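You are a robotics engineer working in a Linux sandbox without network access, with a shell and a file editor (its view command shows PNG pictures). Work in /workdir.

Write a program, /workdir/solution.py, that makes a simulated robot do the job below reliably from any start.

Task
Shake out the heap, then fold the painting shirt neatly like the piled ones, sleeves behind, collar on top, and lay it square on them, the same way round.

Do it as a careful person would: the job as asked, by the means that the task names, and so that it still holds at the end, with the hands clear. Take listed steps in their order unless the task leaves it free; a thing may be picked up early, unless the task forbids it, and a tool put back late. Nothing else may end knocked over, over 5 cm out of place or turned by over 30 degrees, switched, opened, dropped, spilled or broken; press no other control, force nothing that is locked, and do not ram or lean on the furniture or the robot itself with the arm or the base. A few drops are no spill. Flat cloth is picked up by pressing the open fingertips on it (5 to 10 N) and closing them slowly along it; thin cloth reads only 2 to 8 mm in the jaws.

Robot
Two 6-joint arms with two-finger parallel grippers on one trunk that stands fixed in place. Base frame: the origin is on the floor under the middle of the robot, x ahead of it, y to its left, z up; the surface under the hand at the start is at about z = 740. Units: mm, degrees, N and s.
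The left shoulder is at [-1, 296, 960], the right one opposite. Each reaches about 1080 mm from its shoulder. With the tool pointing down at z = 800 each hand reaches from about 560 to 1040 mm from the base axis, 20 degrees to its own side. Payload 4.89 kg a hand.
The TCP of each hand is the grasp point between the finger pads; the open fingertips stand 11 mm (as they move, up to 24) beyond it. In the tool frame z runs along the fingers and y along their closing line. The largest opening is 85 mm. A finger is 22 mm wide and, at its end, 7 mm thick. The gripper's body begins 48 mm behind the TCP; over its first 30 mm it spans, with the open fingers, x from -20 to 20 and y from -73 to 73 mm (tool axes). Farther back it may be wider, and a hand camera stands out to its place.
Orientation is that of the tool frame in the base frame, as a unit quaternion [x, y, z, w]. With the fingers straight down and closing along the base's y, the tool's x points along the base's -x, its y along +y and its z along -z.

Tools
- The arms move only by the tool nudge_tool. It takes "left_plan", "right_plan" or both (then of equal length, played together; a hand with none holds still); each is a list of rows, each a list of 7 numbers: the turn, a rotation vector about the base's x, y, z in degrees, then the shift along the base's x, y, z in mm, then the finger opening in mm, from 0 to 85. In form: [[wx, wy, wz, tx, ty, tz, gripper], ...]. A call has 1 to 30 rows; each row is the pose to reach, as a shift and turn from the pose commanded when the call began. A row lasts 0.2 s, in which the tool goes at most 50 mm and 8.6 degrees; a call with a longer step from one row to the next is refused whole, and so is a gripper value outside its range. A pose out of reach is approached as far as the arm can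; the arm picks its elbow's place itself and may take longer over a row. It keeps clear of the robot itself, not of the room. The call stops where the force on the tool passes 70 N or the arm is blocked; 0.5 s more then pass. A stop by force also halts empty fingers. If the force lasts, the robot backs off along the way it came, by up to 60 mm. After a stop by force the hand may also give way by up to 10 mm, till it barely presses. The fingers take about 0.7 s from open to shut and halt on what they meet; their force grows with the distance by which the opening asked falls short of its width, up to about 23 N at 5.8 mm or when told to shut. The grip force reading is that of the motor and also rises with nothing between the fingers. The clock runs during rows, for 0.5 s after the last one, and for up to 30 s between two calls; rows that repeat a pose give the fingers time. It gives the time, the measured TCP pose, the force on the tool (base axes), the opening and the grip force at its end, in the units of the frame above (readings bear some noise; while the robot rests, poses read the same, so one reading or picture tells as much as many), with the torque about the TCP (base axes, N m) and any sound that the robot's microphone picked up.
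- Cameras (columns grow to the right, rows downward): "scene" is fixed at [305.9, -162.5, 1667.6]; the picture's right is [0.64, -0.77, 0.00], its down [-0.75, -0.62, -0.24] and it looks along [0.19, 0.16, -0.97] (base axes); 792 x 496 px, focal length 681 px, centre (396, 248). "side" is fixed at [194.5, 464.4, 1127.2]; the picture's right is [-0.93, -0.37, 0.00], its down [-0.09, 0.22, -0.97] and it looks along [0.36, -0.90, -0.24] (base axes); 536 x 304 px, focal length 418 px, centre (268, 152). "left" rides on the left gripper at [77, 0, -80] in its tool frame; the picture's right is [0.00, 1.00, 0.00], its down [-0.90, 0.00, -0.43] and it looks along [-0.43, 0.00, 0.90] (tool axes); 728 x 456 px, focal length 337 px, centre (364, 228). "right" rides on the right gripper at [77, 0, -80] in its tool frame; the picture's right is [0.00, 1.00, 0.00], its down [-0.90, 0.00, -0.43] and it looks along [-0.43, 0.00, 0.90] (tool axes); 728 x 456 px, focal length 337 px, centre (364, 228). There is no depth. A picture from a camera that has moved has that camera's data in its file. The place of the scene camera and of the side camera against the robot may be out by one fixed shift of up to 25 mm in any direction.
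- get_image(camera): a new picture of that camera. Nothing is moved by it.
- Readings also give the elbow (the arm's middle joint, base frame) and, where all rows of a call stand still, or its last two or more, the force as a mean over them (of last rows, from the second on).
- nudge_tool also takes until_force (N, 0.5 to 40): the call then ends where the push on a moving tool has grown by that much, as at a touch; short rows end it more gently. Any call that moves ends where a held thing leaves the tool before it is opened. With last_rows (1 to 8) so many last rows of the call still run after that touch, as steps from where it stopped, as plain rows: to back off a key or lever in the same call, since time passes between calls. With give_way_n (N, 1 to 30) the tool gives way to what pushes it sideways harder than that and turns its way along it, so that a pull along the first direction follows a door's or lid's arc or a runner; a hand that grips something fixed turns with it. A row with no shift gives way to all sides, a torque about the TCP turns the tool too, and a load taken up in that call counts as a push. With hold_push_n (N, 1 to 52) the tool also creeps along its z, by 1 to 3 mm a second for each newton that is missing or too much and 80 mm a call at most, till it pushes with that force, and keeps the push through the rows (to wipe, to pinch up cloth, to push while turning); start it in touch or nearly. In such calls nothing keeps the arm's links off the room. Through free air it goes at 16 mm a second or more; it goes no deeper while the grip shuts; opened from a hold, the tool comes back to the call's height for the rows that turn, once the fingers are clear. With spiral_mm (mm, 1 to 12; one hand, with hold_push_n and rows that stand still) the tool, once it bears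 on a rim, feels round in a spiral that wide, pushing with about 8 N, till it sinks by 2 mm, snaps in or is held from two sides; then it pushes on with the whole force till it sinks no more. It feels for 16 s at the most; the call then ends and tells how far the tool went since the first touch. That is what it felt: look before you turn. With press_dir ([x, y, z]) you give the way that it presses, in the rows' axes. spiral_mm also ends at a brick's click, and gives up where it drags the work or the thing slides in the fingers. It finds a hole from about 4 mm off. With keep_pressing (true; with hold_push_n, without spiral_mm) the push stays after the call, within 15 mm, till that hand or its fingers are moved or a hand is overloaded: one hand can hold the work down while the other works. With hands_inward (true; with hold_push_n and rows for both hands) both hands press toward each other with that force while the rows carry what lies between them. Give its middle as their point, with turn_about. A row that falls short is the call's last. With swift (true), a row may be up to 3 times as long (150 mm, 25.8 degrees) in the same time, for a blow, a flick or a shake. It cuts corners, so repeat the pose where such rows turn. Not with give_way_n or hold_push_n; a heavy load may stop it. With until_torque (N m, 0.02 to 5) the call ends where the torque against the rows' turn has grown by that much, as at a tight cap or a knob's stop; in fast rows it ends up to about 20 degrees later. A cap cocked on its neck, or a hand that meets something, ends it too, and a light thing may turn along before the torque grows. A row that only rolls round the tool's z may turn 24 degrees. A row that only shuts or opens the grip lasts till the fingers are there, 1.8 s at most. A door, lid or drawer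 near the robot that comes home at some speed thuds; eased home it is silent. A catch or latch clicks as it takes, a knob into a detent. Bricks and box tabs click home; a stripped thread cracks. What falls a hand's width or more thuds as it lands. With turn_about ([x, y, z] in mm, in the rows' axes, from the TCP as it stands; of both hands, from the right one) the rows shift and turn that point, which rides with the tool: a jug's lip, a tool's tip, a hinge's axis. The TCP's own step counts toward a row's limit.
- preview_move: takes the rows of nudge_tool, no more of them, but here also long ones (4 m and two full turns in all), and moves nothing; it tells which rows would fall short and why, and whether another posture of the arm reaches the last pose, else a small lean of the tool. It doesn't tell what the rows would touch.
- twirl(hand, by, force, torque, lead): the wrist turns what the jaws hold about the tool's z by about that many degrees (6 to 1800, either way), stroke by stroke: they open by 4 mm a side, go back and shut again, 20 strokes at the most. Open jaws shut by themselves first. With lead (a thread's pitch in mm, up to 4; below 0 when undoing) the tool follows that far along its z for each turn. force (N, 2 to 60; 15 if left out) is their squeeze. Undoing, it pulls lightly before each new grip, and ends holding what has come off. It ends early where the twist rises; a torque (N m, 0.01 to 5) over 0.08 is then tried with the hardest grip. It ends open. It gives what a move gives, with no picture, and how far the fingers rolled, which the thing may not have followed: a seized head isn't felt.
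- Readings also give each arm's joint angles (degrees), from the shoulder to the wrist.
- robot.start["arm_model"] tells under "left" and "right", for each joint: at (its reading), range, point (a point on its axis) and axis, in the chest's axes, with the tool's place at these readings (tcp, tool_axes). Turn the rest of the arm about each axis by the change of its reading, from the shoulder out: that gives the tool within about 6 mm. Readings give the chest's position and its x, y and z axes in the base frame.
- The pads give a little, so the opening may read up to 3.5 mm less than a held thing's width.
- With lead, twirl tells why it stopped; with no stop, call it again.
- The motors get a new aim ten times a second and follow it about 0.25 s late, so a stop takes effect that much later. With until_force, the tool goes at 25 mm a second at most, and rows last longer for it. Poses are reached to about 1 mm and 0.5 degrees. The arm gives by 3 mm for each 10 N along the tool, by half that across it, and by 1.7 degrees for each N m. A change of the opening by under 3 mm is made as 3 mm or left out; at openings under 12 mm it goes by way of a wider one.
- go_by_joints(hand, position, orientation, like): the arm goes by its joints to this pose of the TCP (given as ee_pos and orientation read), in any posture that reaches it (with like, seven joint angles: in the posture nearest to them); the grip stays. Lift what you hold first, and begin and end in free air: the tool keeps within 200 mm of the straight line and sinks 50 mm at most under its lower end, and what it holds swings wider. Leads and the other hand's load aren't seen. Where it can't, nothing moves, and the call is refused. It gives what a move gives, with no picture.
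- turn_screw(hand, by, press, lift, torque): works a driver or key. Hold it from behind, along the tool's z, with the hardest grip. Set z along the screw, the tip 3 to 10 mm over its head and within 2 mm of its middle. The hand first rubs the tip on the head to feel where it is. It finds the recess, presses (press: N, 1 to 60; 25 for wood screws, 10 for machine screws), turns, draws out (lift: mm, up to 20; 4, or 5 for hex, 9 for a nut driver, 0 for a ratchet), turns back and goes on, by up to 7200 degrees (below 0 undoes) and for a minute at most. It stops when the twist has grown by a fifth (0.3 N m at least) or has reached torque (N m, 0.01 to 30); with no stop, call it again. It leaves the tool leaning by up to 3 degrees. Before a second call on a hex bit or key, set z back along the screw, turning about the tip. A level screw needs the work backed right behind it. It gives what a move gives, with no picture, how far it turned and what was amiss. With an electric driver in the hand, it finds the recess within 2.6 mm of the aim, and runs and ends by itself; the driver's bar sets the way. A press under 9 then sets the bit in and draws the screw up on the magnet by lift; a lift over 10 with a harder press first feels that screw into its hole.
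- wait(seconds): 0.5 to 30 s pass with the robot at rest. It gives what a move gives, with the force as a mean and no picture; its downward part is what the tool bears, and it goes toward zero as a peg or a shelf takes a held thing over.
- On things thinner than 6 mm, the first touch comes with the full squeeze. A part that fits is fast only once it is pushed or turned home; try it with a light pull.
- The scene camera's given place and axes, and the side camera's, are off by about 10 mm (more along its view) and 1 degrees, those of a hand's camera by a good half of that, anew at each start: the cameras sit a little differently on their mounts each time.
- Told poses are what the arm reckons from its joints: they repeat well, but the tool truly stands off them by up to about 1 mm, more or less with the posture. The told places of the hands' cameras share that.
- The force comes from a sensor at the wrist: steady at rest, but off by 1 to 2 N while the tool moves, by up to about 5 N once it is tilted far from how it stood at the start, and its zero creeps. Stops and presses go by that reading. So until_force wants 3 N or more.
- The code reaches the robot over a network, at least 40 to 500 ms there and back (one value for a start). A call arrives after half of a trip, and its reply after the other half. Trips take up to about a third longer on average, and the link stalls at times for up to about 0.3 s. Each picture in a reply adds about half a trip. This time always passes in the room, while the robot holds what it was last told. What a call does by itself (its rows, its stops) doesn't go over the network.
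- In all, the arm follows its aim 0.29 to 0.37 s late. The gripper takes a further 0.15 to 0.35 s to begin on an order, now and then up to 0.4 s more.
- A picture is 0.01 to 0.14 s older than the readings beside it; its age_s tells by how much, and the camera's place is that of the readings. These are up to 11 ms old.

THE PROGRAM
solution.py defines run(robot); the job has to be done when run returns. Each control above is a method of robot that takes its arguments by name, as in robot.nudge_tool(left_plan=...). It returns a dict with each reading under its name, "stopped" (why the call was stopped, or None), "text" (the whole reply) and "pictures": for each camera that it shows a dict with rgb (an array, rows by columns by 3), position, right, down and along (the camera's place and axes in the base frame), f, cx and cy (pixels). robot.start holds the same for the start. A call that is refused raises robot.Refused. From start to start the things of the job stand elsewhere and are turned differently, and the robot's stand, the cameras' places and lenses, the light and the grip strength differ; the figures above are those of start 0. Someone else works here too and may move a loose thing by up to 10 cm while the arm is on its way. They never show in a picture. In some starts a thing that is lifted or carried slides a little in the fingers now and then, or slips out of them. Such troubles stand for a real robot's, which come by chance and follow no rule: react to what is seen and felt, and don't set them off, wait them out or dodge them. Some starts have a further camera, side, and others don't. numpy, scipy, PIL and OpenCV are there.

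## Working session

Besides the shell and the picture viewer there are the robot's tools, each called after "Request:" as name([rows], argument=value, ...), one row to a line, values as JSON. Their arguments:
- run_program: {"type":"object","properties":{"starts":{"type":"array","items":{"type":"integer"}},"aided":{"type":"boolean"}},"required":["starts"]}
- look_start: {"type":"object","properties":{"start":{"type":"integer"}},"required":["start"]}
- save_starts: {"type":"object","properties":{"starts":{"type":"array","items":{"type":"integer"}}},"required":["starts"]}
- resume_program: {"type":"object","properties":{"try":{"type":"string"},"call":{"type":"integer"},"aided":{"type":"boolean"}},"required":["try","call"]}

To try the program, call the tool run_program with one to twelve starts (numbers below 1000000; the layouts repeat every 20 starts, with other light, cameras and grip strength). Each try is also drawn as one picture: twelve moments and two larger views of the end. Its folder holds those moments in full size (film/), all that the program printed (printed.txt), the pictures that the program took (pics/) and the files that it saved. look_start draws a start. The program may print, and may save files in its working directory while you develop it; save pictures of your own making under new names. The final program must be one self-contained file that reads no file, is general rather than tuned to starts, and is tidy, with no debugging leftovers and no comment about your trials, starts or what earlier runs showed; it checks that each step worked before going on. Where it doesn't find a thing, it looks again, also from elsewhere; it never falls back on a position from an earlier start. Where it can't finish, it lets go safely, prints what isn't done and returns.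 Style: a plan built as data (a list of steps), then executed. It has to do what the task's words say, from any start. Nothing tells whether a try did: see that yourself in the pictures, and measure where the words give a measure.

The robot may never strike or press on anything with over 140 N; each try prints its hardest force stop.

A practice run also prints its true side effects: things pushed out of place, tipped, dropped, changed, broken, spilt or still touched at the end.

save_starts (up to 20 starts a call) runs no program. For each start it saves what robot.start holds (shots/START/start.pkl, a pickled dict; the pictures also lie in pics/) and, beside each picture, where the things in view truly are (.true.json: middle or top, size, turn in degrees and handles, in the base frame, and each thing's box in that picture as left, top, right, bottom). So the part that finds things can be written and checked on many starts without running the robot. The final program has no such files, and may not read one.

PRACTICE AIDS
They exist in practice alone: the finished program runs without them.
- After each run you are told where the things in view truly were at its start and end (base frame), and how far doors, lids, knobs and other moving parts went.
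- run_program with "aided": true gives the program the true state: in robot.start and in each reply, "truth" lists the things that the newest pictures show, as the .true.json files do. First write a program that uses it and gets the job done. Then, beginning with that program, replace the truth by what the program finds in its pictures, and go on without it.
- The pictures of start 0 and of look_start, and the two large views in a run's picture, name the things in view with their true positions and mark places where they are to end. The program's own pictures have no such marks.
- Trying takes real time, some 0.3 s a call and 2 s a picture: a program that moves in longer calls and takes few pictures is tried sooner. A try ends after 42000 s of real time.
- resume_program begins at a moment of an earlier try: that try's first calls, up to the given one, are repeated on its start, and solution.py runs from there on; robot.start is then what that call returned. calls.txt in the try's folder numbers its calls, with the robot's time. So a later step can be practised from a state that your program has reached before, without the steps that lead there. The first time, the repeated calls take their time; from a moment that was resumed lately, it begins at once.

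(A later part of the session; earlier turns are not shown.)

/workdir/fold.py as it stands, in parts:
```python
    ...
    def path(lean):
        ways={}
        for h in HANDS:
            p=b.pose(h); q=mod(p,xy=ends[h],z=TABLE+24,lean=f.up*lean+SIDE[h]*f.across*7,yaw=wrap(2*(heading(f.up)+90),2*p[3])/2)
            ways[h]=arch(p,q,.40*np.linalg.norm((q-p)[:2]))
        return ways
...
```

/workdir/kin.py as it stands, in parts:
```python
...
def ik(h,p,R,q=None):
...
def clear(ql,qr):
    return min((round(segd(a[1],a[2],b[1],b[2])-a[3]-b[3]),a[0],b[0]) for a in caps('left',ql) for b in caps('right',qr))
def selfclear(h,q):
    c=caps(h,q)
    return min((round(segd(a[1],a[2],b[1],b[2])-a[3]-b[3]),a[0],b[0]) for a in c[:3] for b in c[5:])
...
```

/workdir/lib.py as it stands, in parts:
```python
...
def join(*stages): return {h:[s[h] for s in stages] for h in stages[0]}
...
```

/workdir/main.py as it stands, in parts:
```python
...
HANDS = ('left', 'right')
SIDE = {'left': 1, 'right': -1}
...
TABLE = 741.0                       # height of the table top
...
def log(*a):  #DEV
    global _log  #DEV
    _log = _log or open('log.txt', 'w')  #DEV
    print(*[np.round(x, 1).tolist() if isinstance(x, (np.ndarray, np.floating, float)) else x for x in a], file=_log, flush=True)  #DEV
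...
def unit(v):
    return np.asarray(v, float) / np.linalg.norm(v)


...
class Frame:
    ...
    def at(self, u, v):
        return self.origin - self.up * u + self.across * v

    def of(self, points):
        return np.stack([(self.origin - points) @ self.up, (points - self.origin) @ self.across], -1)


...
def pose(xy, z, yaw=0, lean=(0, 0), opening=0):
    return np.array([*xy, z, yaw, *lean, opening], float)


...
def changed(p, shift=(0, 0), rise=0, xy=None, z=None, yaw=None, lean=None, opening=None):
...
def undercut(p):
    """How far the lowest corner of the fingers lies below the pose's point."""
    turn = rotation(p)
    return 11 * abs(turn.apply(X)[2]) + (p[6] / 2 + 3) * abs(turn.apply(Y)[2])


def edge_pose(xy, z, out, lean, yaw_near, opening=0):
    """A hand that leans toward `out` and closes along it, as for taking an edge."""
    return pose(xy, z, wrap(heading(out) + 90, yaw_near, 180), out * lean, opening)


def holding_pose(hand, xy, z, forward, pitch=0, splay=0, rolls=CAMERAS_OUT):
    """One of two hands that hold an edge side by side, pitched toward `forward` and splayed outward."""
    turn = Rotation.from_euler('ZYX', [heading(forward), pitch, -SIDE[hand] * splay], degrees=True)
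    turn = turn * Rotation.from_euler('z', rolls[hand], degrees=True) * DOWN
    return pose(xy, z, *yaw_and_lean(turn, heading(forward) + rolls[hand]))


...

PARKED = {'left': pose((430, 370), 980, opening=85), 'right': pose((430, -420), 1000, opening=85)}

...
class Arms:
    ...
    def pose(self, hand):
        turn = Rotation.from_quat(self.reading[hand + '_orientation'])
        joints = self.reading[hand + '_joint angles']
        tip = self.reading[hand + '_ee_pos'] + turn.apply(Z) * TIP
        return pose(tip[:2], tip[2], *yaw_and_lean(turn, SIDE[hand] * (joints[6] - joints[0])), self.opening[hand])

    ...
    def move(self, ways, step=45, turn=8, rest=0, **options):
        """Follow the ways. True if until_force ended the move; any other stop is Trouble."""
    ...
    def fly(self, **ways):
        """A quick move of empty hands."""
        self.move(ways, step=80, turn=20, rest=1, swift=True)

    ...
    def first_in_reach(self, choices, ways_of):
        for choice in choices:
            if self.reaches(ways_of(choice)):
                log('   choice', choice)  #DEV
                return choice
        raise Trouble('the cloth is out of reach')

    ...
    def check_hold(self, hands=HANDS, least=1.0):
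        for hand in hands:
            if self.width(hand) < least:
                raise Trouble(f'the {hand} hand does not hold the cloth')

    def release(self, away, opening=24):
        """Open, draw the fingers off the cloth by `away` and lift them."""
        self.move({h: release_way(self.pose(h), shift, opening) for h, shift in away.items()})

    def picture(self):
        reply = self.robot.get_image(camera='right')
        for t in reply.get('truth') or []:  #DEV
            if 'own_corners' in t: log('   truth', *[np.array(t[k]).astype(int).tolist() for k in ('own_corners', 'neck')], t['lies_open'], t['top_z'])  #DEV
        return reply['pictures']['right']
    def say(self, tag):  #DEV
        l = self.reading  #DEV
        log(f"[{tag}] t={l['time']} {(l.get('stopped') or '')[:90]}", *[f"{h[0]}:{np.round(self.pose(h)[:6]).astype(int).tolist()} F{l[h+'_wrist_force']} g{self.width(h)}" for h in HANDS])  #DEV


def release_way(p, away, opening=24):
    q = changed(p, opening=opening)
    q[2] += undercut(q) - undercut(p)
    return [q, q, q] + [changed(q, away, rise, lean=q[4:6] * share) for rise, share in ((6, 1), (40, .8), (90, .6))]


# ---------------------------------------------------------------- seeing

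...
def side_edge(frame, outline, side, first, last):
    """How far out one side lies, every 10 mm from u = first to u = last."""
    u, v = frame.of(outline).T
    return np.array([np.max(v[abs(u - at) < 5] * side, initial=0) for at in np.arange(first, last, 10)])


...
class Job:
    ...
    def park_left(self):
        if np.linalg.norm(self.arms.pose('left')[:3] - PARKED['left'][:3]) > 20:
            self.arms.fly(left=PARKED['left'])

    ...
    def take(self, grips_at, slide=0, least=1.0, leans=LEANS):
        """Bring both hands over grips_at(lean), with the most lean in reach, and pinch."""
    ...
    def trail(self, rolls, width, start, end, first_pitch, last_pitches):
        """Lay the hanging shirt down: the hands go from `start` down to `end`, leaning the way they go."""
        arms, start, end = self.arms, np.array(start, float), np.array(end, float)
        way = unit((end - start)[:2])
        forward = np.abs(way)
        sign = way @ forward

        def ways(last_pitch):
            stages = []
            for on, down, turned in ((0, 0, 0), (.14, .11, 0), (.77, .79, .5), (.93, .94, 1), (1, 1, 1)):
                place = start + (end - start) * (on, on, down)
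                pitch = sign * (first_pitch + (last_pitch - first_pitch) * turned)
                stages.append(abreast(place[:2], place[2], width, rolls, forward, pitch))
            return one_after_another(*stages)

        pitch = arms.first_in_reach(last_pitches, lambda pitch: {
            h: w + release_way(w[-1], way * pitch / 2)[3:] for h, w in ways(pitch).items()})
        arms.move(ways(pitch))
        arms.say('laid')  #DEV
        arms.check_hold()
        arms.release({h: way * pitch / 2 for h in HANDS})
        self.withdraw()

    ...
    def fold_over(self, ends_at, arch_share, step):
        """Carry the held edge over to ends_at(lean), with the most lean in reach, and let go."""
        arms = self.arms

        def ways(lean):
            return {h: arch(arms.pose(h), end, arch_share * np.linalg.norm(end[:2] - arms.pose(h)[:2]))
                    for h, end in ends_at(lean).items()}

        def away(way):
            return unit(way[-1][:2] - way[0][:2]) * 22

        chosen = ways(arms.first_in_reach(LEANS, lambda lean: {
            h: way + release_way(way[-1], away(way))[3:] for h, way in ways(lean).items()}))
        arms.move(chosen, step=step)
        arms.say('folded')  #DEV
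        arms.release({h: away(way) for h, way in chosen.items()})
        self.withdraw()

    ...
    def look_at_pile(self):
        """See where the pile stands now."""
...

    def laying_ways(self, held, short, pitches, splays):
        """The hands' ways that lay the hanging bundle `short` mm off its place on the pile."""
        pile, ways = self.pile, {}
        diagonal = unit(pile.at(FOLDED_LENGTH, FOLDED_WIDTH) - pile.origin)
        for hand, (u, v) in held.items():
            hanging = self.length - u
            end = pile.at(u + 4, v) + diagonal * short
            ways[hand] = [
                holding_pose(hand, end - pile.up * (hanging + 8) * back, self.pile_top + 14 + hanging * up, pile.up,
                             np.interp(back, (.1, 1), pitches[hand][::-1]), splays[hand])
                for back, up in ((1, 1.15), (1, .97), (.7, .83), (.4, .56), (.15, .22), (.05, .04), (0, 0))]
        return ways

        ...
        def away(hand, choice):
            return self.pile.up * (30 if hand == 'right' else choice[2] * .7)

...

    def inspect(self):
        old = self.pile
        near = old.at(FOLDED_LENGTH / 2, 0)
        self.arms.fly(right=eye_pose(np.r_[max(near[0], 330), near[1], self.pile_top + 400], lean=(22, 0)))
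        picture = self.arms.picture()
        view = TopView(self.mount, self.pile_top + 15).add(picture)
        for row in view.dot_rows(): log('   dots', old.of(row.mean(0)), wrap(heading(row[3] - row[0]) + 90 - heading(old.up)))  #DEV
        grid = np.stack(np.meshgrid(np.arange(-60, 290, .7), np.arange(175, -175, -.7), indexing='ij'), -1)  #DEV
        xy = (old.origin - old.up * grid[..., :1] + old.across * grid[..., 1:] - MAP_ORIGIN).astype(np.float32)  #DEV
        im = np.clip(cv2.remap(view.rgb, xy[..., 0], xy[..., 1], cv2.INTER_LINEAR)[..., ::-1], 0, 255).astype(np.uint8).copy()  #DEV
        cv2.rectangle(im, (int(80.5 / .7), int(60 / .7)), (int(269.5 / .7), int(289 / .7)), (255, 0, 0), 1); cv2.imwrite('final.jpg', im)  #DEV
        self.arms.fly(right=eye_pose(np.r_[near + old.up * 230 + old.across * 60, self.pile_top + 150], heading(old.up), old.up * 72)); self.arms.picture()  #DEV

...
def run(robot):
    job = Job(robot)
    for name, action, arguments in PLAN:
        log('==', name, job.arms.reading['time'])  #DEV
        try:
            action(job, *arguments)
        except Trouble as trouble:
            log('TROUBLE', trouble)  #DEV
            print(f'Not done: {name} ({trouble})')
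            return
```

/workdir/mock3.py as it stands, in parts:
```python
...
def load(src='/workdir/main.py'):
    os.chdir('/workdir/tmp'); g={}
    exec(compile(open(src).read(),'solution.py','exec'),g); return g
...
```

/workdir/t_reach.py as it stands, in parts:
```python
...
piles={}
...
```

```bash
cd /workdir && cat mock3.py && cat t_dry2.py && cat t_dry.py && cat mock.py && cat kin.py
```

```text
from mock import *
import kin
from t_reach import piles
def poly(p):
    import cv2
    im=np.zeros((1700,1100),np.uint8); cv2.fillPoly(im,[(np.array(p)+[0,900]).astype(np.int32)],1)
    return (max(cv2.findContours(im,cv2.RETR_EXTERNAL,cv2.CHAIN_APPROX_NONE)[0],key=len)[:,0]-[0,900]).astype(float)
def load(src='/workdir/main.py'):
    os.chdir('/workdir/tmp'); g={}
    exec(compile(open(src).read(),'solution.py','exec'),g); return g
def job(g,n,states,start=1):
    m=Mock(start); m.held=7; J=g['Job'](m); states=list(states)
    c,yaw=piles[n] if isinstance(n,int) else n; up=g['toward'](yaw+90)
    J.pile=g['Frame'](np.array(c)+up*114.5,up); J.pile_top=775
    J.middle_y=max(0,max(J.pile.at(u,94)[1] for u in (0,229))+265)
    class V:
        right=None
        def wearers_right(s,o): return s.right
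    def look(eye=None,z=0):
        J.park_left(); e=np.array((325,J.middle_y) if eye is None else eye,float)
        J.arms.fly(right=g['eye_pose'](np.r_[np.clip(e,(250,-350),(480,220)),1271]))
        o,r=states.pop(0) if len(states)>1 else states[0]
        J.outline=g['evenly'](o.astype(float)+[0,J.middle_y]); J.view=V(); J.view.right=r
    J.look=look
    def pile_dots(eye,near=None):
        J.arms.fly(right=eye); return None,np.array([[*J.pile.at(155.5,v),775] for v in (40,13,-13,-40)])
    J.pile_dots=pile_dots
    return m,J
HEAP=poly([(360,-22),(470,-60),(500,-130),(478,-215),(380,-190),(330,-110)])
FIRST=poly([(565,150),(565,-150),(380,-150),(340,-230),(325,-220),(325,220),(340,230),(380,150)])
QUARTER=poly([(310,-78),(620,-78),(620,100),(650,180),(465,230),(280,180),(310,100)])
B=lambda **k: synth(-1,c=(498,0),**k)
FLAT=[(B(),None),(B(clip=(95,999)),None),(B(clip=(95,95)),None),(B(clip=(95,95),umax=228),None)]
import sys; sys.path.insert(0,'/workdir')
from mock3 import *
g=load()
for n in map(int,sys.argv[1:]):
    m,J=job(g,n,FLAT[3:]); J.arms.fly(**g['PARKED']); J.look(); J.shirt=g['Frame'](np.array([280,J.middle_y]),(-1,0)); J.measure_bundle()
    ch=[]; g['log']=lambda *a: ch.append(a[1]) if a[0].strip()=='choice' else None
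    try: J.stack()
    except g['Trouble'] as t: print('trouble',t)
    print(n,piles[n],ch,flush=True)
import sys; sys.path.insert(0,'/workdir')
from mock3 import *
g=load()
m,J=job(g,1,[(HEAP,None),(HEAP,None),(FIRST,np.array([0,-1.])),(QUARTER,None)]+FLAT)
J.arms.fly(**g['PARKED'])
for name,a,args in g['PLAN'][1:]:
    if a.__name__=='inspect': continue
    print('==',name,round(m.t)); a(J,*args)
print(m.t)
import numpy as np, pickle, sys, os, traceback
from scipy.spatial.transform import Rotation as Rot
import kin
class Refused(Exception): pass
def obstacles(h,q):
    out=[]
    for n,a,b,r in kin.caps(h,q)[2:]:
        pts=a+(b-a)*np.linspace(0,1,9)[:,None]; x,z=pts[:,0],pts[:,2]
        shelf=np.hypot(np.maximum(694-x,0),np.maximum(np.maximum(1334-z,z-1500),0))
        d=((758-x)*147+(1334-z)*225)/np.hypot(147,225)
        out+=[(round(shelf.min()-r),'shelf',n),(round(d[x>700].min()-r) if (x>700).any() else 999,'bracket',n),(round(983-x.max()-r),'wall',n)]
        if n in('cam','grip','w3','w2','w1'):
            low=z-r<805
            if low.any(): out.append((round(x[low].min()-r-150),'plate',n))
            if n!='grip': out.append((round(z.min()-r-740)+10,'table',n))
    return min(out)
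class Mock:
    Refused=Refused
    def __init__(s,n=1,states=(),verbose=False):
        s.start=pickle.load(open(f'/workdir/shots/{n}/start.pkl','rb')); s.states=list(states); s.t=0; s.n=0; s.verbose=verbose
        s.q={h:np.array([s.start[h+'_joint angles'][i] for i in kin.IDX],float) for h in('left','right')}
        s.p={h:np.array(s.start[h+'_ee_pos'],float) for h in s.q}; s.R={h:Rot.from_quat(s.start[h+'_orientation']) for h in s.q}; s.g={h:85. for h in s.q}
        s.truth=None
    def reply(s,stopped=None):
        d={'time':round(s.t,1),'stopped':stopped,'text':'','pictures':{},'truth':s.truth}
        for h in s.q:
            q=list(s.q[h]); d.update({h+'_ee_pos':s.p[h].tolist(),h+'_orientation':s.R[h].as_quat().tolist(),h+'_wrist_force':[0,0,0],h+'_grip_width':max(s.g[h],getattr(s,'held',3.5)),h+'_joint angles':q[:2]+[0]+q[2:]})
        return d
    def nudge_tool(s,left_plan=None,right_plan=None,swift=False,until_force=None,hold_push_n=None,**kw):
        s.n+=1; plans={h:p for h,p in(('left',left_plan),('right',right_plan)) if p}
        N=len(next(iter(plans.values()))); assert N<=30 and all(len(p)==N for p in plans.values())
        k=3 if swift else 1; p0=dict(s.p); R0=dict(s.R); worst={}
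        def note(key,v,info):
            if key not in worst or v<worst[key][0]: worst[key]=(round(v),info)
        for i in range(N if not until_force else max(1,N//2)):
            for h,pl in plans.items():
                p=p0[h]+pl[i][3:6]; R=Rot.from_rotvec(pl[i][:3],degrees=True)*R0[h]
                if np.linalg.norm(p-s.p[h])>50*k+.01 or np.degrees((R*s.R[h].inv()).magnitude())>8.6*k+.01: raise Refused(f'call {s.n} row {i} too long')
                s.p[h],s.R[h],s.g[h]=p,R,pl[i][6]
                s.q[h],e=kin.ik(h,p,R,s.q[h]); at=np.round(p).astype(int).tolist()
                note(h+' reach',20-e*5,at); note(h+' elbow',(158-s.q[h][2])*8,at); note(h+' straight',(s.q[h][2]-15)*2,at); note(h+' roll',175-abs(s.q[h][5])+10,at)
                o=obstacles(h,s.q[h]); note(h+' room',o[0],(o[1:],at))
            c=kin.clear(s.q['left'],s.q['right']); note('arms',c[0],(c[1:],i))
        s.t+=.2*N+.7+(2.5 if hold_push_n else 0)
        bad={k:v for k,v in worst.items() if v[0]<15}
        if bad:
            where=[f'{f.name}:{f.lineno}' for f in traceback.extract_stack()[:-1] if 'solution' in f.filename and f.name not in('move','go','fly','run')]
            print(f'call {s.n}',*where,bad)
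        return s.reply('as much as was asked' if until_force else None)
    def preview_move(s,left_plan=None,right_plan=None):
        plans={h:p for h,p in(('left',left_plan),('right',right_plan)) if p}; q=dict(s.q)
        for i in range(len(next(iter(plans.values())))):
            for h,pl in plans.items():
                q[h],e=kin.ik(h,s.p[h]+pl[i][3:6],Rot.from_rotvec(pl[i][:3],degrees=True)*s.R[h],q[h])
                if e>2 or not 10<q[h][2]<158: return {'text':f'{h} row {i} would fall short'}
            if kin.clear(q['left'],q['right'])[0]<0: return {'text':f'arms meet row {i} short'}
        return {'text':'every row is in reach'}
    def wait(s,seconds): s.t+=seconds; return s.reply()
    def get_image(s,camera):
        d=s.reply(); d['pictures']={camera:s.start['pictures'][camera]}; return d
def shirt(oc,neck):
    oc=[[*p,742] for p in oc]; return [{'own_corners':oc,'neck':[*neck,742],'centre':np.mean(oc+[[*neck,742]],0).tolist(),'lies_open':1,'top_z':750,'name':'shirt'}]
def flat(way,c=(530,0)):
    # way=+1: collar far
    f=lambda u,v:(c[0]+way*(220-u),c[1]+v)
    return shirt([f(440,157),f(440,-157),f(105,238),f(105,-238)],f(15,0))
def dry(states,V=0,n=1,init=None):
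    os.chdir('/workdir/tmp'); g={}
    exec(compile(open('/workdir/solution.py').read(),'solution.py','exec'),g)
    m=Mock(n); states=list(states); g['pick']=lambda *a:V
    old=g['Bot'].pic
    def pic(b,cam,*a,**k):
        r=old(b,cam,*a,**k)
        if traceback.extract_stack()[-2].name=='view' and states: b.truth=states.pop(0)
        return r
    g['Bot'].pic=pic
    g['run'](m); print('V',V,'time',round(m.t),'calls',m.n)
HALFO=[(15,0),(8,35),(0,48),(44,138),(125,225),(196,180),(185,155),(440,157)]
def synth(way,c=(528,0),half=HALFO,clip=(999,999),umax=999,turn=0):
    import cv2
    uv=np.array(half+[(u,-v) for u,v in half[::-1]],float); uv[:,1]=np.clip(uv[:,1],-clip[1],clip[0]); uv[:,0]=np.minimum(uv[:,0],umax)
    t=np.radians(turn); R=np.array([[np.cos(t),-np.sin(t)],[np.sin(t),np.cos(t)]])
    p=np.c_[way*(220-uv[:,0]),uv[:,1]]@R.T+c+[0,700]
    im=np.zeros((1400,1100),np.uint8); cv2.fillPoly(im,[p.astype(np.int32)],1)
    return max(cv2.findContours(im,cv2.RETR_EXTERNAL,cv2.CHAIN_APPROX_NONE)[0],key=len)[:,0]-[0,700]
def dry2(outlines,V=0,n=1):
    os.chdir('/workdir/tmp'); g={}
    exec(compile(open('/workdir/solution.py').read(),'solution.py','exec'),g)
    m=Mock(n); outlines=list(outlines); g['pick']=lambda *a:V
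    class T:
        def __init__(s,*a): pass
        def outlines(s): return [outlines.pop(0) if len(outlines)>1 else outlines[0]]
    g['Top']=T; g['calibrate']=lambda b: np.array([[380,-535,775],[387,-561,775],[394,-587,775],[401,-613,775.]])
    g['run'](m); print('V',V,'time',round(m.t),'calls',m.n)
import numpy as np, pickle
from scipy.spatial.transform import Rotation as Rot
from base import ori, tcp
M=pickle.load(open('/workdir/shots/1/start.pkl','rb'))['arm_model']
IDX=[0,1,3,4,5,6]
def fk(h,q):
    m=M[h]; R=np.eye(3); t=np.zeros(3); pts=[]; axs=[]
    for j,i in enumerate(IDX):
        p=np.array(m['point'][i]); a=np.array(m['axis'][i]); a=a/np.linalg.norm(a)
        pts.append(R@p+t+[0,0,960]); axs.append(R@a)
        Rj=Rot.from_rotvec(a*np.radians(q[j]-m['at'][i])).as_matrix()
        t=R@(p-Rj@p)+t; R=R@Rj
    return R@np.array(m['tcp'])+t+[0,0,960], R@np.array(m['tool_axes']).T, np.array(pts), np.array(axs)
def q0(h): return np.array([M[h]['at'][i] for i in IDX],float)
def ik(h,p,R,q=None):
    q=q0(h) if q is None else q.copy()
    pc,Rc,_,_=fk(h,q); v=(R*Rot.from_matrix(Rc).inv()).as_rotvec(); p=np.asarray(p,float)
    n=int(max(1,np.linalg.norm(p-pc)/60,np.linalg.norm(v)/.2))
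    lo,hi=np.array([M[h]['range'][i] for i in IDX]).T
    for k in range(1,n+1):
        pt=pc+(p-pc)*k/n; Rt=Rot.from_rotvec(v*k/n)*Rot.from_matrix(Rc)
        for it in range(4 if k<n else 25):
            P,Rm,pts,axs=fk(h,q)
            e=np.r_[pt-P,200*(Rt*Rot.from_matrix(Rm).inv()).as_rotvec()]
            if np.linalg.norm(e)<.1: break
            J=np.vstack([np.cross(axs,P-pts).T,200*axs.T])
            q=np.clip(q+np.degrees(np.clip(np.linalg.solve(J.T@J+100*np.eye(6),J.T@e),-.3,.3)),lo,hi)
    return q,np.linalg.norm(e)
def caps(h,q):
    P,R,p,a=fk(h,q); z=R[:,2]
    sh=p[1]; el_up=p[2]+a[1]*((sh-p[2])@a[1]); w1=p[3]; el_f=p[2]+a[1]*((w1-p[2])@a[1])
    return [('base',p[0]-[0,0,160],p[0]+[0,0,50],70),('sh',p[0],sh,68),('upper',sh,el_up,58),('elbow',el_up,el_f,62),('fore',el_f,w1,45),
            ('w1',w1,p[4],45),('w2',p[4],p[5],45),('w3',p[5]-z*20,P-z*110,42),('grip',P-z*110,P-z*40,42),('cam',P+R@[77,0,-80],P+R@[40,0,-100],25)]
def segd(a,b,c,d):
    s=np.linspace(0,1,15)[:,None]; A=a+(b-a)*s; B=c+(d-c)*s
    return np.linalg.norm(A[:,None]-B[None],axis=2).min()
def clear(ql,qr):
    return min((round(segd(a[1],a[2],b[1],b[2])-a[3]-b[3]),a[0],b[0]) for a in caps('left',ql) for b in caps('right',qr))
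def selfclear(h,q):
    c=caps(h,q)
    return min((round(segd(a[1],a[2],b[1],b[2])-a[3]-b[3]),a[0],b[0]) for a in c[:3] for b in c[5:])
def floor(h,q):
    return min((round(min(c[1][2],c[2][2])-c[3]-740),c[0]) for c in caps(h,q)[4:] if c[0]!='grip')
if __name__=='__main__':
    for far in ('right','left'):
        near='left' if far=='right' else 'right'
        for s in (1,-1):
            for (ys,yh,p) in ((210,145,30),(92,92,-15),(-15,50,-60)):
                R=ori(-90*s,p)
                qs={far:ik(far,tcp([590,-20+s*ys,750],R),R),near:ik(near,tcp([310,-20+s*yh,750],R),R)}
                print(far,s,p,clear(qs['left'][0],qs['right'][0]),*[(h,np.round(q[0]).astype(int).tolist(),round(q[1]),floor(h,q[0]),selfclear(h,q[0])) for h,q in qs.items()])
```

```bash
cd /workdir && ls shots/5 shots/5/pics && cat shots/5/pics/*scene*.true.json | head -c 2500; echo; cat t_reach.py | head -40; cat t_carry.py; ls runs
```

```text
shots/5:
pics
start.pkl

shots/5/pics:
000_left.json
000_left.png
000_left.true.json
000_right.json
000_right.png
000_right.true.json
000_scene.json
000_scene.png
000_scene.true.json
000_side.json
000_side.png
000_side.true.json
{"time_s": 0.0, "things": [{"name": "yellow painting shirt", "centre": [473.0, -211.0, 772.0], "corners": [[372.0, -160.0, 744.0], [521.0, -328.0, 748.0], [572.0, -255.0, 742.0], [402.0, -111.0, 744.0]], "top_z": 851.0, "own_corners": [[394.0, -215.0, 741.0], [466.0, -207.0, 741.0], [523.0, -309.0, 741.0], [418.0, -134.0, 741.0]], "lies_open": 0.2, "neck": [557.0, -233.0, 745.0], "box": [255, 198, 419, 341]}, {"name": "folded painting shirt", "centre": [466.0, -688.0, 771.0], "size": [189.0, 229.0, 21.0], "yaw": -114.0, "tilt": 0, "foot_top_z": [761.0, 782.0], "box": [603, 197, 768, 378]}, {"name": "folded painting shirt", "centre":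 [475.0, -684.0, 750.0], "size": [189.0, 229.0, 21.0], "yaw": -117.0, "tilt": 0, "foot_top_z": [738.0, 762.0], "box": [594, 198, 706, 375]}]}
import json,glob,kin,pickle
exec(open('lib.py').read())
piles={}
for n in range(20):
    for f in glob.glob(f'shots/{n}/pics/*.true.json'):
        ts=[t for t in json.load(open(f))['things'] if 'folded' in t['name'] and t['centre'][2]>765]
        if ts: piles[n]=(ts[0]['centre'][:2],ts[0]['yaw'])
if __name__=='__main__':
  for n in range(20):
    if n not in piles: print(n,None); continue
    c,yaw=piles[n]; up=np.array([np.cos(np.radians(yaw+90)),np.sin(np.radians(yaw+90))]); l=perp(up)
    out=[]
    for name,p in (('collarL',c+up*90+l*75),('midL',c+l*85),('foldL',c-up*100+l*75)):
        d=np.array([60,420])-p; res=None
        for lean in (0,15,30,45,55,65,75,85):
            q=P(p,795,heading(d)-90,unit(d)*lean); qq,e=kin.ik('left',tcp_of(q),rot_of(q))
            if e<1.5 and qq[2]>6: res=lean; break
        out.append(f'{name} {p.round()} r={np.linalg.norm(d):.0f} lean={res}')
    print(n,c,yaw,' | '.join(out))
import kin,itertools,sys
from t_reach import piles
from mock import obstacles
exec(open('lib.py').read())
def pose(h,xy,z,up,pitch,side):
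    # end-edge grip: closing along 'up'; pitch toward +up; side lean outward
    l=perp(up)*SIDE[h]
    R=Rot.from_euler('z',heading(up),degrees=True)*Rot.from_euler('y',pitch,degrees=True)*Rot.from_euler('x',-SIDE[h]*side,degrees=True)*Rot.from_euler('z',CAM*SIDE[h]*90,degrees=True)*DOWN
    return np.r_[xy,z]-R.apply([0,0,TIP]),R
def margin(h,q,e):
    return min(20-e*5 if e>1 else 99,(160-q[2])*8,(q[2]-8)*3,(178-abs(q[5]))*3,obstacles(h,q)[0],kin.selfclear(h,q)[0]+20)
CAM=-1
for n in range(20):
    c,yaw=piles[n]; up=np.array([np.cos(np.radians(yaw+90)),np.sin(np.radians(yaw+90))]); l=perp(up)
    line=[]
    for name,s,z,pitches in (('foldEnd',-105,795,(-35,-20,0,15)),('foldHigh',100,990,(0,)),('collarEnd',90,795,(35,20,0)),('collarHigh',-110,990,(0,20))):
        sols={}
        for h in HANDS:
            sols[h]=[]
            for p in pitches:
                for sd in (8,20,35,50,60):
                    t,R=pose(h,c+up*s+l*SIDE[h]*72,z,up,p,sd); q,e=kin.ik(h,t,R); m=margin(h,q,e)
                    if m>5: sols[h].append((pitches.index(p)*10+sd/5,p,sd,q))
        best=None
        for a,b in sorted(itertools.product(sols['left'],sols['right']),key=lambda ab:ab[0][0]+ab[1][0]):
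            cl=kin.clear(a[3],b[3])[0]
            if cl>10: best=(a[1:3],b[1:3],cl); break
        line.append(f'{name} {best if best else (len(sols["left"]),len(sols["right"]))}')
    print(n,c,yaw,' | '.join(line),flush=True)
002_start1
003_start1
004_start1
004_start2
004_start7
005_start1
005_start21
005_start41
005_start61
006_start1
007_start1
008_start1
009_start1
009_start101
009_start121
009_start141
009_start161
009_start181
009_start201
009_start21
009_start221
009_start41
009_start61
009_start81
010_start0
010_start1
010_start10
010_start11
010_start2
010_start3
010_start4
010_start5
010_start6
010_start7
010_start8
010_start9
011_start1
012_start0
012_start1
012_start10
012_start11
012_start2
012_start3
012_start4
012_start5
012_start6
012_start7
012_start8
012_start9
013_start1
014_start1
015_start1
016_start1
017_start2
017_start5
017_start7
017_start9
018_start1
019_start1
020_start1
021_start1
022_start1
```

```bash
cd /workdir && cat > t_carry2.py <<'EOF'
import sys; sys.path.insert(0,'/workdir')
from mock3 import *
from mock import obstacles
import itertools
g=load()
def solve(h,p,q=None):
    R=g['rotation'](p); q,e=kin.ik(h,p[:3]-R.apply([0,0,24]),R,q); return q,e
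Q0={h:solve(h,g['holding_pose'](h,(430,-150+g['SIDE'][h]*80),1000,np.array([1.,0])))[0] for h in('left','right')}
for n in map(int,sys.argv[1:]):
    c,yaw=piles[n]; up=g['toward'](yaw+90); F=g['Frame'](np.array(c)+up*114.5,up)
    print(n,c,yaw+90)
    for name,u,z in(('hang',241,992),('mid',130,890),('end',56,789)):
        sols={}
        for h in('left','right'):
            sols[h]=[]
            for p in(-20,0,15,30,45,60):
                for s in((10,25,40,55,70) if h=='left' else (-20,-5,10,25,40)):
                    q,e=solve(h,g['holding_pose'](h,F.at(u,g['SIDE'][h]*78),z,up,p,s),Q0[h])
                    if e<1.5 and 8<q[2]<159 and kin.selfclear(h,q)[0]>-10: sols[h].append((p,s,q))
        rows=[]
        for a in sols['left']:
            best=max(((kin.clear(a[2],b[2])[0],b[0],b[1]) for b in sols['right'] if b[0] in(15,30,45) and b[1] in(10,25)),default=None)
            rows.append(f'{a[0]}/{a[1]}:{best[0] if best else None}')
        print('  ',name,'R',sorted({b[0] for b in sols['right'] if b[1]==10}),'L',' '.join(rows),flush=True)
EOF
python3 t_carry2.py 1 9 16 17 > tmp/a.txt & python3 t_carry2.py 18 19 5 0 11 > tmp/b.txt; wait; cat tmp/a.txt tmp/b.txt
```

```text
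1 [409.0, -575.0] 16.0
   hang R [0, 15, 30, 45, 60] L -20/25:-75 -20/40:-69 -20/55:-86 -20/70:-85 0/25:-57 0/40:-66 0/55:-65 0/70:-63 15/25:-10 15/40:-23 15/55:-33 15/70:-44 30/25:39 30/40:17 30/55:-4 30/70:-25 45/25:56 45/40:36 45/55:21 45/70:-12 60/25:64 60/40:39 60/55:22 60/70:-3
   mid R [-20, 0, 15, 30, 45, 60] L -20/25:-45 -20/40:-28 -20/55:-3 -20/70:37 0/25:25 0/40:33 0/55:44 0/70:59 15/25:81 15/40:79 15/55:79 15/70:78 30/25:120 30/40:122 30/55:111 30/70:98 45/25:128 45/40:130 45/55:127 45/70:115 60/25:131 60/40:135 60/55:126 60/70:115
   end R [-20, 0, 15, 30, 45, 60] L -20/25:35 -20/40:60 -20/55:103 -20/70:150 0/25:96 0/40:112 0/55:139 0/70:163 15/25:127 15/40:142 15/55:154 15/70:162 30/25:127 30/40:141 30/55:153 30/70:162 45/25:128 45/40:142 45/55:154 45/70:162 60/25:131 60/40:144 60/55:155 60/70:163
9 [329.0, -493.0] 8.0
   hang R [15, 30, 45, 60] L -20/10:-52 -20/25:-56 -20/40:-64 -20/55:-79 -20/70:-87 0/10:-48 0/25:-74 0/40:-73 0/55:-73 0/70:-75 15/10:-24 15/25:-43 15/40:-53 15/55:-57 15/70:-72 30/10:-7 30/25:-28 30/40:-44 30/55:-53 30/70:-65 45/10:8 45/25:-17 45/40:-39 45/55:-49 45/70:-59 60/10:19 60/25:-9 60/40:-34 60/55:-49 60/70:-56
   mid R [0, 15, 30, 45, 60] L -20/10:-71 -20/25:-45 -20/40:-20 -20/55:-3 -20/70:15 0/10:7 0/25:17 0/40:27 0/55:31 0/70:34 15/10:62 15/25:59 15/40:62 15/55:54 15/70:48 30/10:95 30/25:83 30/40:72 30/55:67 30/70:58 45/10:99 45/25:97 45/40:79 45/55:66 45/70:59 60/10:109 60/25:108 60/40:85 60/55:65 60/70:50
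   end R [-20, 0, 15, 30, 45, 60] L -20/10:-12 -20/25:17 -20/40:54 -20/55:94 -20/70:127 0/10:61 0/25:81 0/40:102 0/55:124 0/70:142 15/10:110 15/25:124 15/40:132 15/55:141 15/70:148 30/10:111 30/25:127 30/40:141 30/55:153 30/70:162 45/10:113 45/25:128 45/40:142 45/55:154 45/70:162 60/25:131 60/40:144 60/55:155 60/70:162
16 [416.0, -637.0] -8.0
   hang R [0, 15, 30, 45, 60] L -20/25:-72 -20/40:-41 -20/55:-9 -20/70:16 0/40:13 0/55:27 0/70:37 15/40:55 15/55:56 15/70:53 30/40:84 30/55:70 30/70:53 45/55:69 45/70:46 60/55:69 60/70:42
   mid R [-20, 0, 15, 30, 45, 60] L -20/25:18 -20/40:51 -20/55:87 -20/70:131 0/40:106 0/55:128 0/70:149 15/55:152 15/70:163 30/55:153 30/70:162 45/70:162
   end R [-20, 0, 15, 30, 45, 60] L -20/40:129 -20/55:158
17 [358.0, -544.0] 15.0
   hang R [15, 30, 45, 60] L -20/25:-57 -20/40:-48 -20/55:-64 -20/70:-79 0/25:-89 0/40:-87 0/55:-95 0/70:-87 15/25:-39 15/40:-54 15/55:-66 15/70:-76 30/10:23 30/25:-2 30/40:-21 30/55:-40 30/70:-64 45/10:32 45/25:5 45/40:-18 45/55:-36 45/70:-52 60/10:41 60/25:10 60/40:-15 60/55:-36 60/70:-51
   mid R [0, 15, 30, 45, 60] L -20/10:-62 -20/25:-69 -20/40:-48 -20/55:-29 -20/70:0 0/10:3 0/25:-2 0/40:8 0/55:13 0/70:21 15/10:61 15/25:52 15/40:49 15/55:43 15/70:38 30/10:95 30/25:94 30/40:80 30/55:71 30/70:54 45/10:110 45/25:107 45/40:86 45/55:74 45/70:68 60/25:111 60/40:92 60/55:73 60/70:63
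   end R [-20, 0, 15, 30, 45, 60] L -20/10:-10 -20/25:1 -20/40:29 -20/55:77 -20/70:117 0/10:59 0/25:66 0/40:84 0/55:110 0/70:134 15/10:107 15/25:113 15/40:127 15/55:138 15/70:148 30/10:111 30/25:127 30/40:141 30/55:153 30/70:157 45/25:128 45/40:142 45/55:154 45/70:162 60/25:131 60/40:144 60/55:155 60/70:163
18 [400.0, -629.0] 10.0
   hang R [0, 15, 30, 45, 60] L -20/40:-65 -20/55:-84 -20/70:-85 0/40:-72 0/55:-66 0/70:-61 15/40:-26 15/55:-33 15/70:-41 30/40:16 30/55:-3 30/70:-23 45/40:50 45/55:25 45/70:-9 60/40:55 60/55:40 60/70:4
   mid R [-20, 0, 15, 30, 45, 60] L -20/25:-43 -20/40:-32 -20/55:-6 -20/70:40 0/40:27 0/55:41 0/70:62 15/40:74 15/55:77 15/70:82 30/40:119 30/55:112 30/70:103 45/40:140 45/55:137 45/70:122 60/40:141 60/55:137 60/70:129
   end R [-20, 0, 15, 30, 45, 60] L -20/25:36 -20/40:62 -20/55:103 -20/70:155 0/40:110 0/55:138 0/70:163 15/40:142 15/55:154 15/70:162 30/40:141 30/55:153 30/70:162 45/55:154 45/70:163 60/70:163
19 [374.0, -635.0] -28.0
   hang R [-20, 0, 15, 30, 45, 60] L -20/10:-59 -20/25:-25 -20/40:14 -20/55:45 -20/70:56 0/25:28 0/40:56 0/55:66 0/70:67 15/40:82 15/55:77 15/70:72 30/55:84 30/70:64 45/55:84 45/70:57 60/70:52
   mid R [-20, 0, 15, 30, 45, 60] L -20/25:46 -20/40:91 -20/55:127 -20/70:157 0/55:155 0/70:163
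   end R [-20, 0, 15, 30, 45, 60] L 
5 [466.0, -688.0] -24.0
   hang R [-20, 0, 15, 30, 45, 60] L -20/40:67 -20/55:107 -20/70:138 0/55:137 0/70:149 15/70:155
   mid R [-20, 0, 15, 30, 45, 60] L 
   end R [-20, 0, 15, 30, 45, 60] L 
0 [446.0, -648.0] -14.0
   hang R [-20, 0, 15, 30, 45, 60] L -20/25:-25 -20/40:12 -20/55:46 -20/70:74 0/40:64 0/55:82 0/70:95 15/40:105 15/55:108 15/70:107 30/55:120 30/70:103 45/55:120 45/70:95 60/55:119 60/70:90
   mid R [-20, 0, 15, 30, 45, 60] L -20/40:100 -20/55:141 -20/70:165 0/55:155 0/70:163
   end R [-20, 0, 15, 30, 45, 60] L 
11 [405.0, -538.0] -31.0
   hang R [0, 15, 30, 45, 60] L -20/10:9 -20/25:56 -20/40:75 -20/55:81 -20/70:84 0/10:75 0/25:87 0/40:90 0/55:92 0/70:91 15/25:101 15/40:102 15/55:100 15/70:95 30/40:111 30/55:106 30/70:99 45/55:111 45/70:103 60/55:115 60/70:105
   mid R [-20, 0, 15, 30, 45, 60] L -20/10:64 -20/25:113 -20/40:147 -20/55:157 -20/70:165 0/25:131 0/40:144 0/55:155 0/70:163 15/55:154 15/70:162 30/55:153 30/70:162 45/70:163 60/70:163
   end R [-20, 0, 15, 30, 45, 60] L -20/25:135 -20/40:147 -20/55:158 -20/70:165 0/55:155
```

```bash
cd /workdir && python3 - <<'EOF'
s=open('main.py').read()
a=s.index("    def laying_ways(self")
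b=s.index("    def inspect(self)")
new='''    def laying_way(self, hand, held, first, last, short=0):
        """The way of a hand that lays the hanging bundle down, `short` mm off its place on the pile.

        held is the hand's place on the bundle; first and last are its pitch and splay.
        """
        pile, (u, v), hanging = self.pile, held, self.length - held[0]
        end = pile.at(u + 4, v) + unit(pile.across - .8 * pile.up) * short
        return [holding_pose(hand, end - pile.up * (hanging + 8) * back, self.pile_top + 14 + hanging * up, pile.up,
                             *(np.array(last) + np.subtract(first, last) * back))
                for back, up in ((1, 1.15), (1, .97), (.7, .83), (.4, .56), (.27, .39), (.15, .22), (.05, .04), (0, 0))]

    def lift_bundle(self):
        """Hang the bundle by the corners of its collar end. Gives the hands' places on it."""
        arms, shirt = self.arms, self.shirt
        spots = {h: shirt.at(52, SIDE[h] * (side_edge(shirt, self.outline, SIDE[h], 50, 90).mean() - 15)) for h in HANDS}
        outs = {h: unit(shirt.up + .2 * SIDE[h] * shirt.across) for h in HANDS}
        self.take(lambda lean: {h: edge_pose(spots[h] + outs[h] * 27, TABLE, outs[h], lean, -SIDE[h] * 90, 44)
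                                for h in HANDS}, slide=27, least=4)
        held = {h: shirt.of(arms.pose(h)[:2]) for h in HANDS}
        hanging = self.length - 52
        arms.move({h: [holding_pose(h, shirt.at(u + hanging * on, v), TABLE + hanging * up, -shirt.up, pitch, 10)
                       for on, up, pitch in ((.3, .6, -20), (.7, .95, -6), (.9, 1.45, 0))]
                   for h, (u, v) in held.items()}, step=30)
        gap = arms.gap()
        arms.move({h: changed(arms.pose(h), shirt.across * SIDE[h] * 16) for h in HANDS}, step=4, until_force=3)
        arms.say('taut')  #DEV
        for hand in HANDS:
            held[hand][1] += SIDE[hand] * max(0, arms.gap() - gap - 8) / 2
        arms.check_hold(least=4)
        return held

    def stack(self):
        """Carry the bundle to the pile and lay it there face up.

        Where the left arm cannot reach that far, it leans more, then lets go early, and at last
        the bundle is laid short of its place and drawn home by the right hand.
        """
        arms = self.arms
        self.look_at_pile()
        held = self.lift_bundle()

        def ways(first, last, early, short):
            left = self.laying_way('left', held['left'], first, last, short)
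            right = self.laying_way('right', held['right'], (max(25, first[0]), 10), (42, 10), short)
            return {'left': left[:len(left) - early], 'right': right[:len(right) - early]}

        choices = [(first, last, 0, 0) for first, last in (
            ((25, 10), (42, 10)), ((45, 10), (42, 10)), ((58, 10), (42, 20)), ((45, 28), (38, 28)), ((45, 42), (28, 45)))]
        near = list(choices)  #DEV
        choices += [((25, 45), (10, 52), early, 0) for early in (0, 2, 3, 4)]
        choices += [((15, 50), (5, 52), 4, short) for short in range(20, 200, 20)]
        import os; n = int(os.getcwd().split('start')[-1]) % 20 if 'start' in os.getcwd() else -1  #DEV
        if n == 19: choices = [((25, 45), (10, 52), 0, short) for short in range(0, 200, 20)]  #DEV
        if n == 3: choices = [(*c[:2], 0, 120) for c in near]  #DEV
        if n == 4: choices = [(*c[:2], 4, 0) for c in near]  #DEV
        first, last, early, short = arms.first_in_reach(choices, lambda choice: {
            h: way + release_way(way[-1])[3:] for h, way in ways(*choice).items()})
        chosen = ways(first, last, early, short)
        arms.move({h: way[0] for h, way in chosen.items()}, step=30, rest=2)
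        arms.check_hold(least=4)
        arms.picture()  #DEV
        arms.move({h: way[1:] for h, way in chosen.items()}, step=25)
        arms.say('laid')  #DEV
        arms.picture()  #DEV
        if early or short:
            arms.release(['left'])
            arms.picture()  #DEV
            rest = ways(first, last, 0, short)['right'][len(chosen['right']):]
            arms.move({'right': rest + ways(first, last, 0, 0)['right'][-1:]}, step=18)
            arms.picture()  #DEV
        arms.release(['right'] if early or short else HANDS)
        arms.fly(left=pose((480, 0), 980, opening=85))
        self.park_left()

'''
s=s[:a]+new+s[b:]
s=s.replace('''    def release(self, away, opening=24):
        """Open, draw the fingers off the cloth by `away` and lift them."""
        self.move({h: release_way(self.pose(h), shift, opening) for h, shift in away.items()})
''','''    def release(self, hands=HANDS):
        self.move({h: release_way(self.pose(h)) for h in hands})
''')
a=s.index("def release_way(")
b=s.index("# ---------------------------------------------------------------- seeing")
s=s[:a].rstrip()+"\n\n\n"+s[b:]
s=s.replace('''PARKED = {''','''def release_way(p):
    """Open, draw the fingers off the cloth the way they lean, and lift them."""
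    q = changed(p, opening=24)
    q[2] += undercut(q) - undercut(p)
    return [q, q, q] + [changed(q, q[4:6] * .65, rise, lean=q[4:6] * [share, 1]) for rise, share in ((6, 1), (40, .8), (90, .6))]


PARKED = {''')
s=s.replace("h: w + release_way(w[-1], way * pitch / 2)[3:] for h, w in ways(pitch).items()})","h: w + release_way(w[-1])[3:] for h, w in ways(pitch).items()})")
s=s.replace("        arms.release({h: way * pitch / 2 for h in HANDS})\n","        arms.release()\n")
s=s.replace('''        def away(way):
            return unit(way[-1][:2] - way[0][:2]) * 22

''','')
s=s.replace("release_way(way[-1], away(way))[3:]","release_way(way[-1])[3:]")
s=s.replace("        arms.release({h: away(way) for h, way in chosen.items()})\n","        arms.release()\n")
s=s.replace('''            print(f'Not done: {name} ({trouble})')
            return''','''            print(f'Not done: {name} ({trouble})')
            return
        except robot.Refused as trouble:  #DEV
            import traceback; log('REFUSED', trouble, traceback.format_exc()); print('refused', name); return  #DEV''')
open('main.py','w').write(s)
EOF
grep -n "release" main.py; (python3 t_dry2.py 0 5 11 16 19 1 > tmp/a.txt 2>&1 &  python3 t_dry2.py 9 17 18 2 3 > tmp/b.txt 2>&1; python3 t_dry.py >> tmp/b.txt 2>&1; wait); cat tmp/a.txt tmp/b.txt | cut -c1-300
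```

```text
153:def release_way(p):
261:    def release(self, hands=HANDS):
262:        self.move({h: release_way(self.pose(h)) for h in hands})
605:            h: w + release_way(w[-1])[3:] for h, w in ways(pitch).items()})
609:        arms.release()
687:            h: way + release_way(way[-1])[3:] for h, way in ways(lean).items()}))
690:        arms.release()
810:            h: way + release_way(way[-1])[3:] for h, way in ways(*choice).items()})
819:            arms.release(['left'])
824:        arms.release(['right'] if early or short else HANDS)
call 11 stack:815 {'left straight': (13, [451, -527, 901])}
call 12 stack:819 release:262 {'left straight': (13, [451, -527, 903])}
0 ([446.0, -648.0], -104.0) [35, ((15, 50), (5, 52), 4, 20)]
call 11 stack:815 {'left straight': (10, [472, -493, 901])}
call 12 stack:819 release:262 {'left straight': (9, [472, -493, 903])}
5 ([466.0, -688.0], -114.0) [35, ((15, 50), (5, 52), 4, 100)]
call 11 stack:815 {'left straight': (10, [469, -457, 872])}
call 12 stack:819 release:262 {'left straight': (10, [469, -457, 875])}
11 ([405.0, -538.0], -121.0) [35, ((25, 45), (10, 52), 3, 0)]
call 11 stack:815 {'left straight': (10, [443, -538, 872])}
call 12 stack:819 release:262 {'left straight': (10, [443, -538, 875])}
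16 ([416.0, -637.0], -98.0) [35, ((25, 45), (10, 52), 3, 0)]
call 11 stack:815 {'left straight': (9, [408, -519, 901])}
call 12 stack:819 release:262 {'left straight': (8, [408, -519, 903])}
19 ([374.0, -635.0], -118.0) [35, ((15, 50), (5, 52), 4, 20)]
1 ([409.0, -575.0], -74.0) [35, ((45, 28), (38, 28), 0, 0)]
call 10 stack:812 {'arms': (8, (('cam', 'upper'), 20))}
call 11 stack:815 {'arms': (3, (('cam', 'upper'), 1))}
9 ([329.0, -493.0], -82.0) [35, ((45, 10), (42, 10), 0, 0)]
17 ([358.0, -544.0], -75.0) [35, ((58, 10), (42, 20), 0, 0)]
18 ([400.0, -629.0], -80.0) [35, ((45, 42), (28, 45), 0, 0)]
2 ([403.0, -513.0], -56.0) [35, ((25, 10), (42, 10), 0, 0)]
3 ([382.0, -560.0], -75.0) [35, ((45, 28), (38, 28), 0, 0)]
== shake the shirt out and spread it face down 2
call 30 spread_out:673 lay_by_hem:641 take:562 {'arms': (11, (('w1', 'grip'), 5))}
== fold in the left side 92
== fold in the right side 114
== fold the hem up to the collar 137
== lay the shirt on the pile 156
== clear the hands 189
190.79999999999993
```

```bash
cd /workdir && cp main.py solution.py && python3 -c "import ast;ast.parse(open('solution.py').read());print('ok')" && ls runs | tail -2
```

```text
ok
021_start1
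022_start1
```

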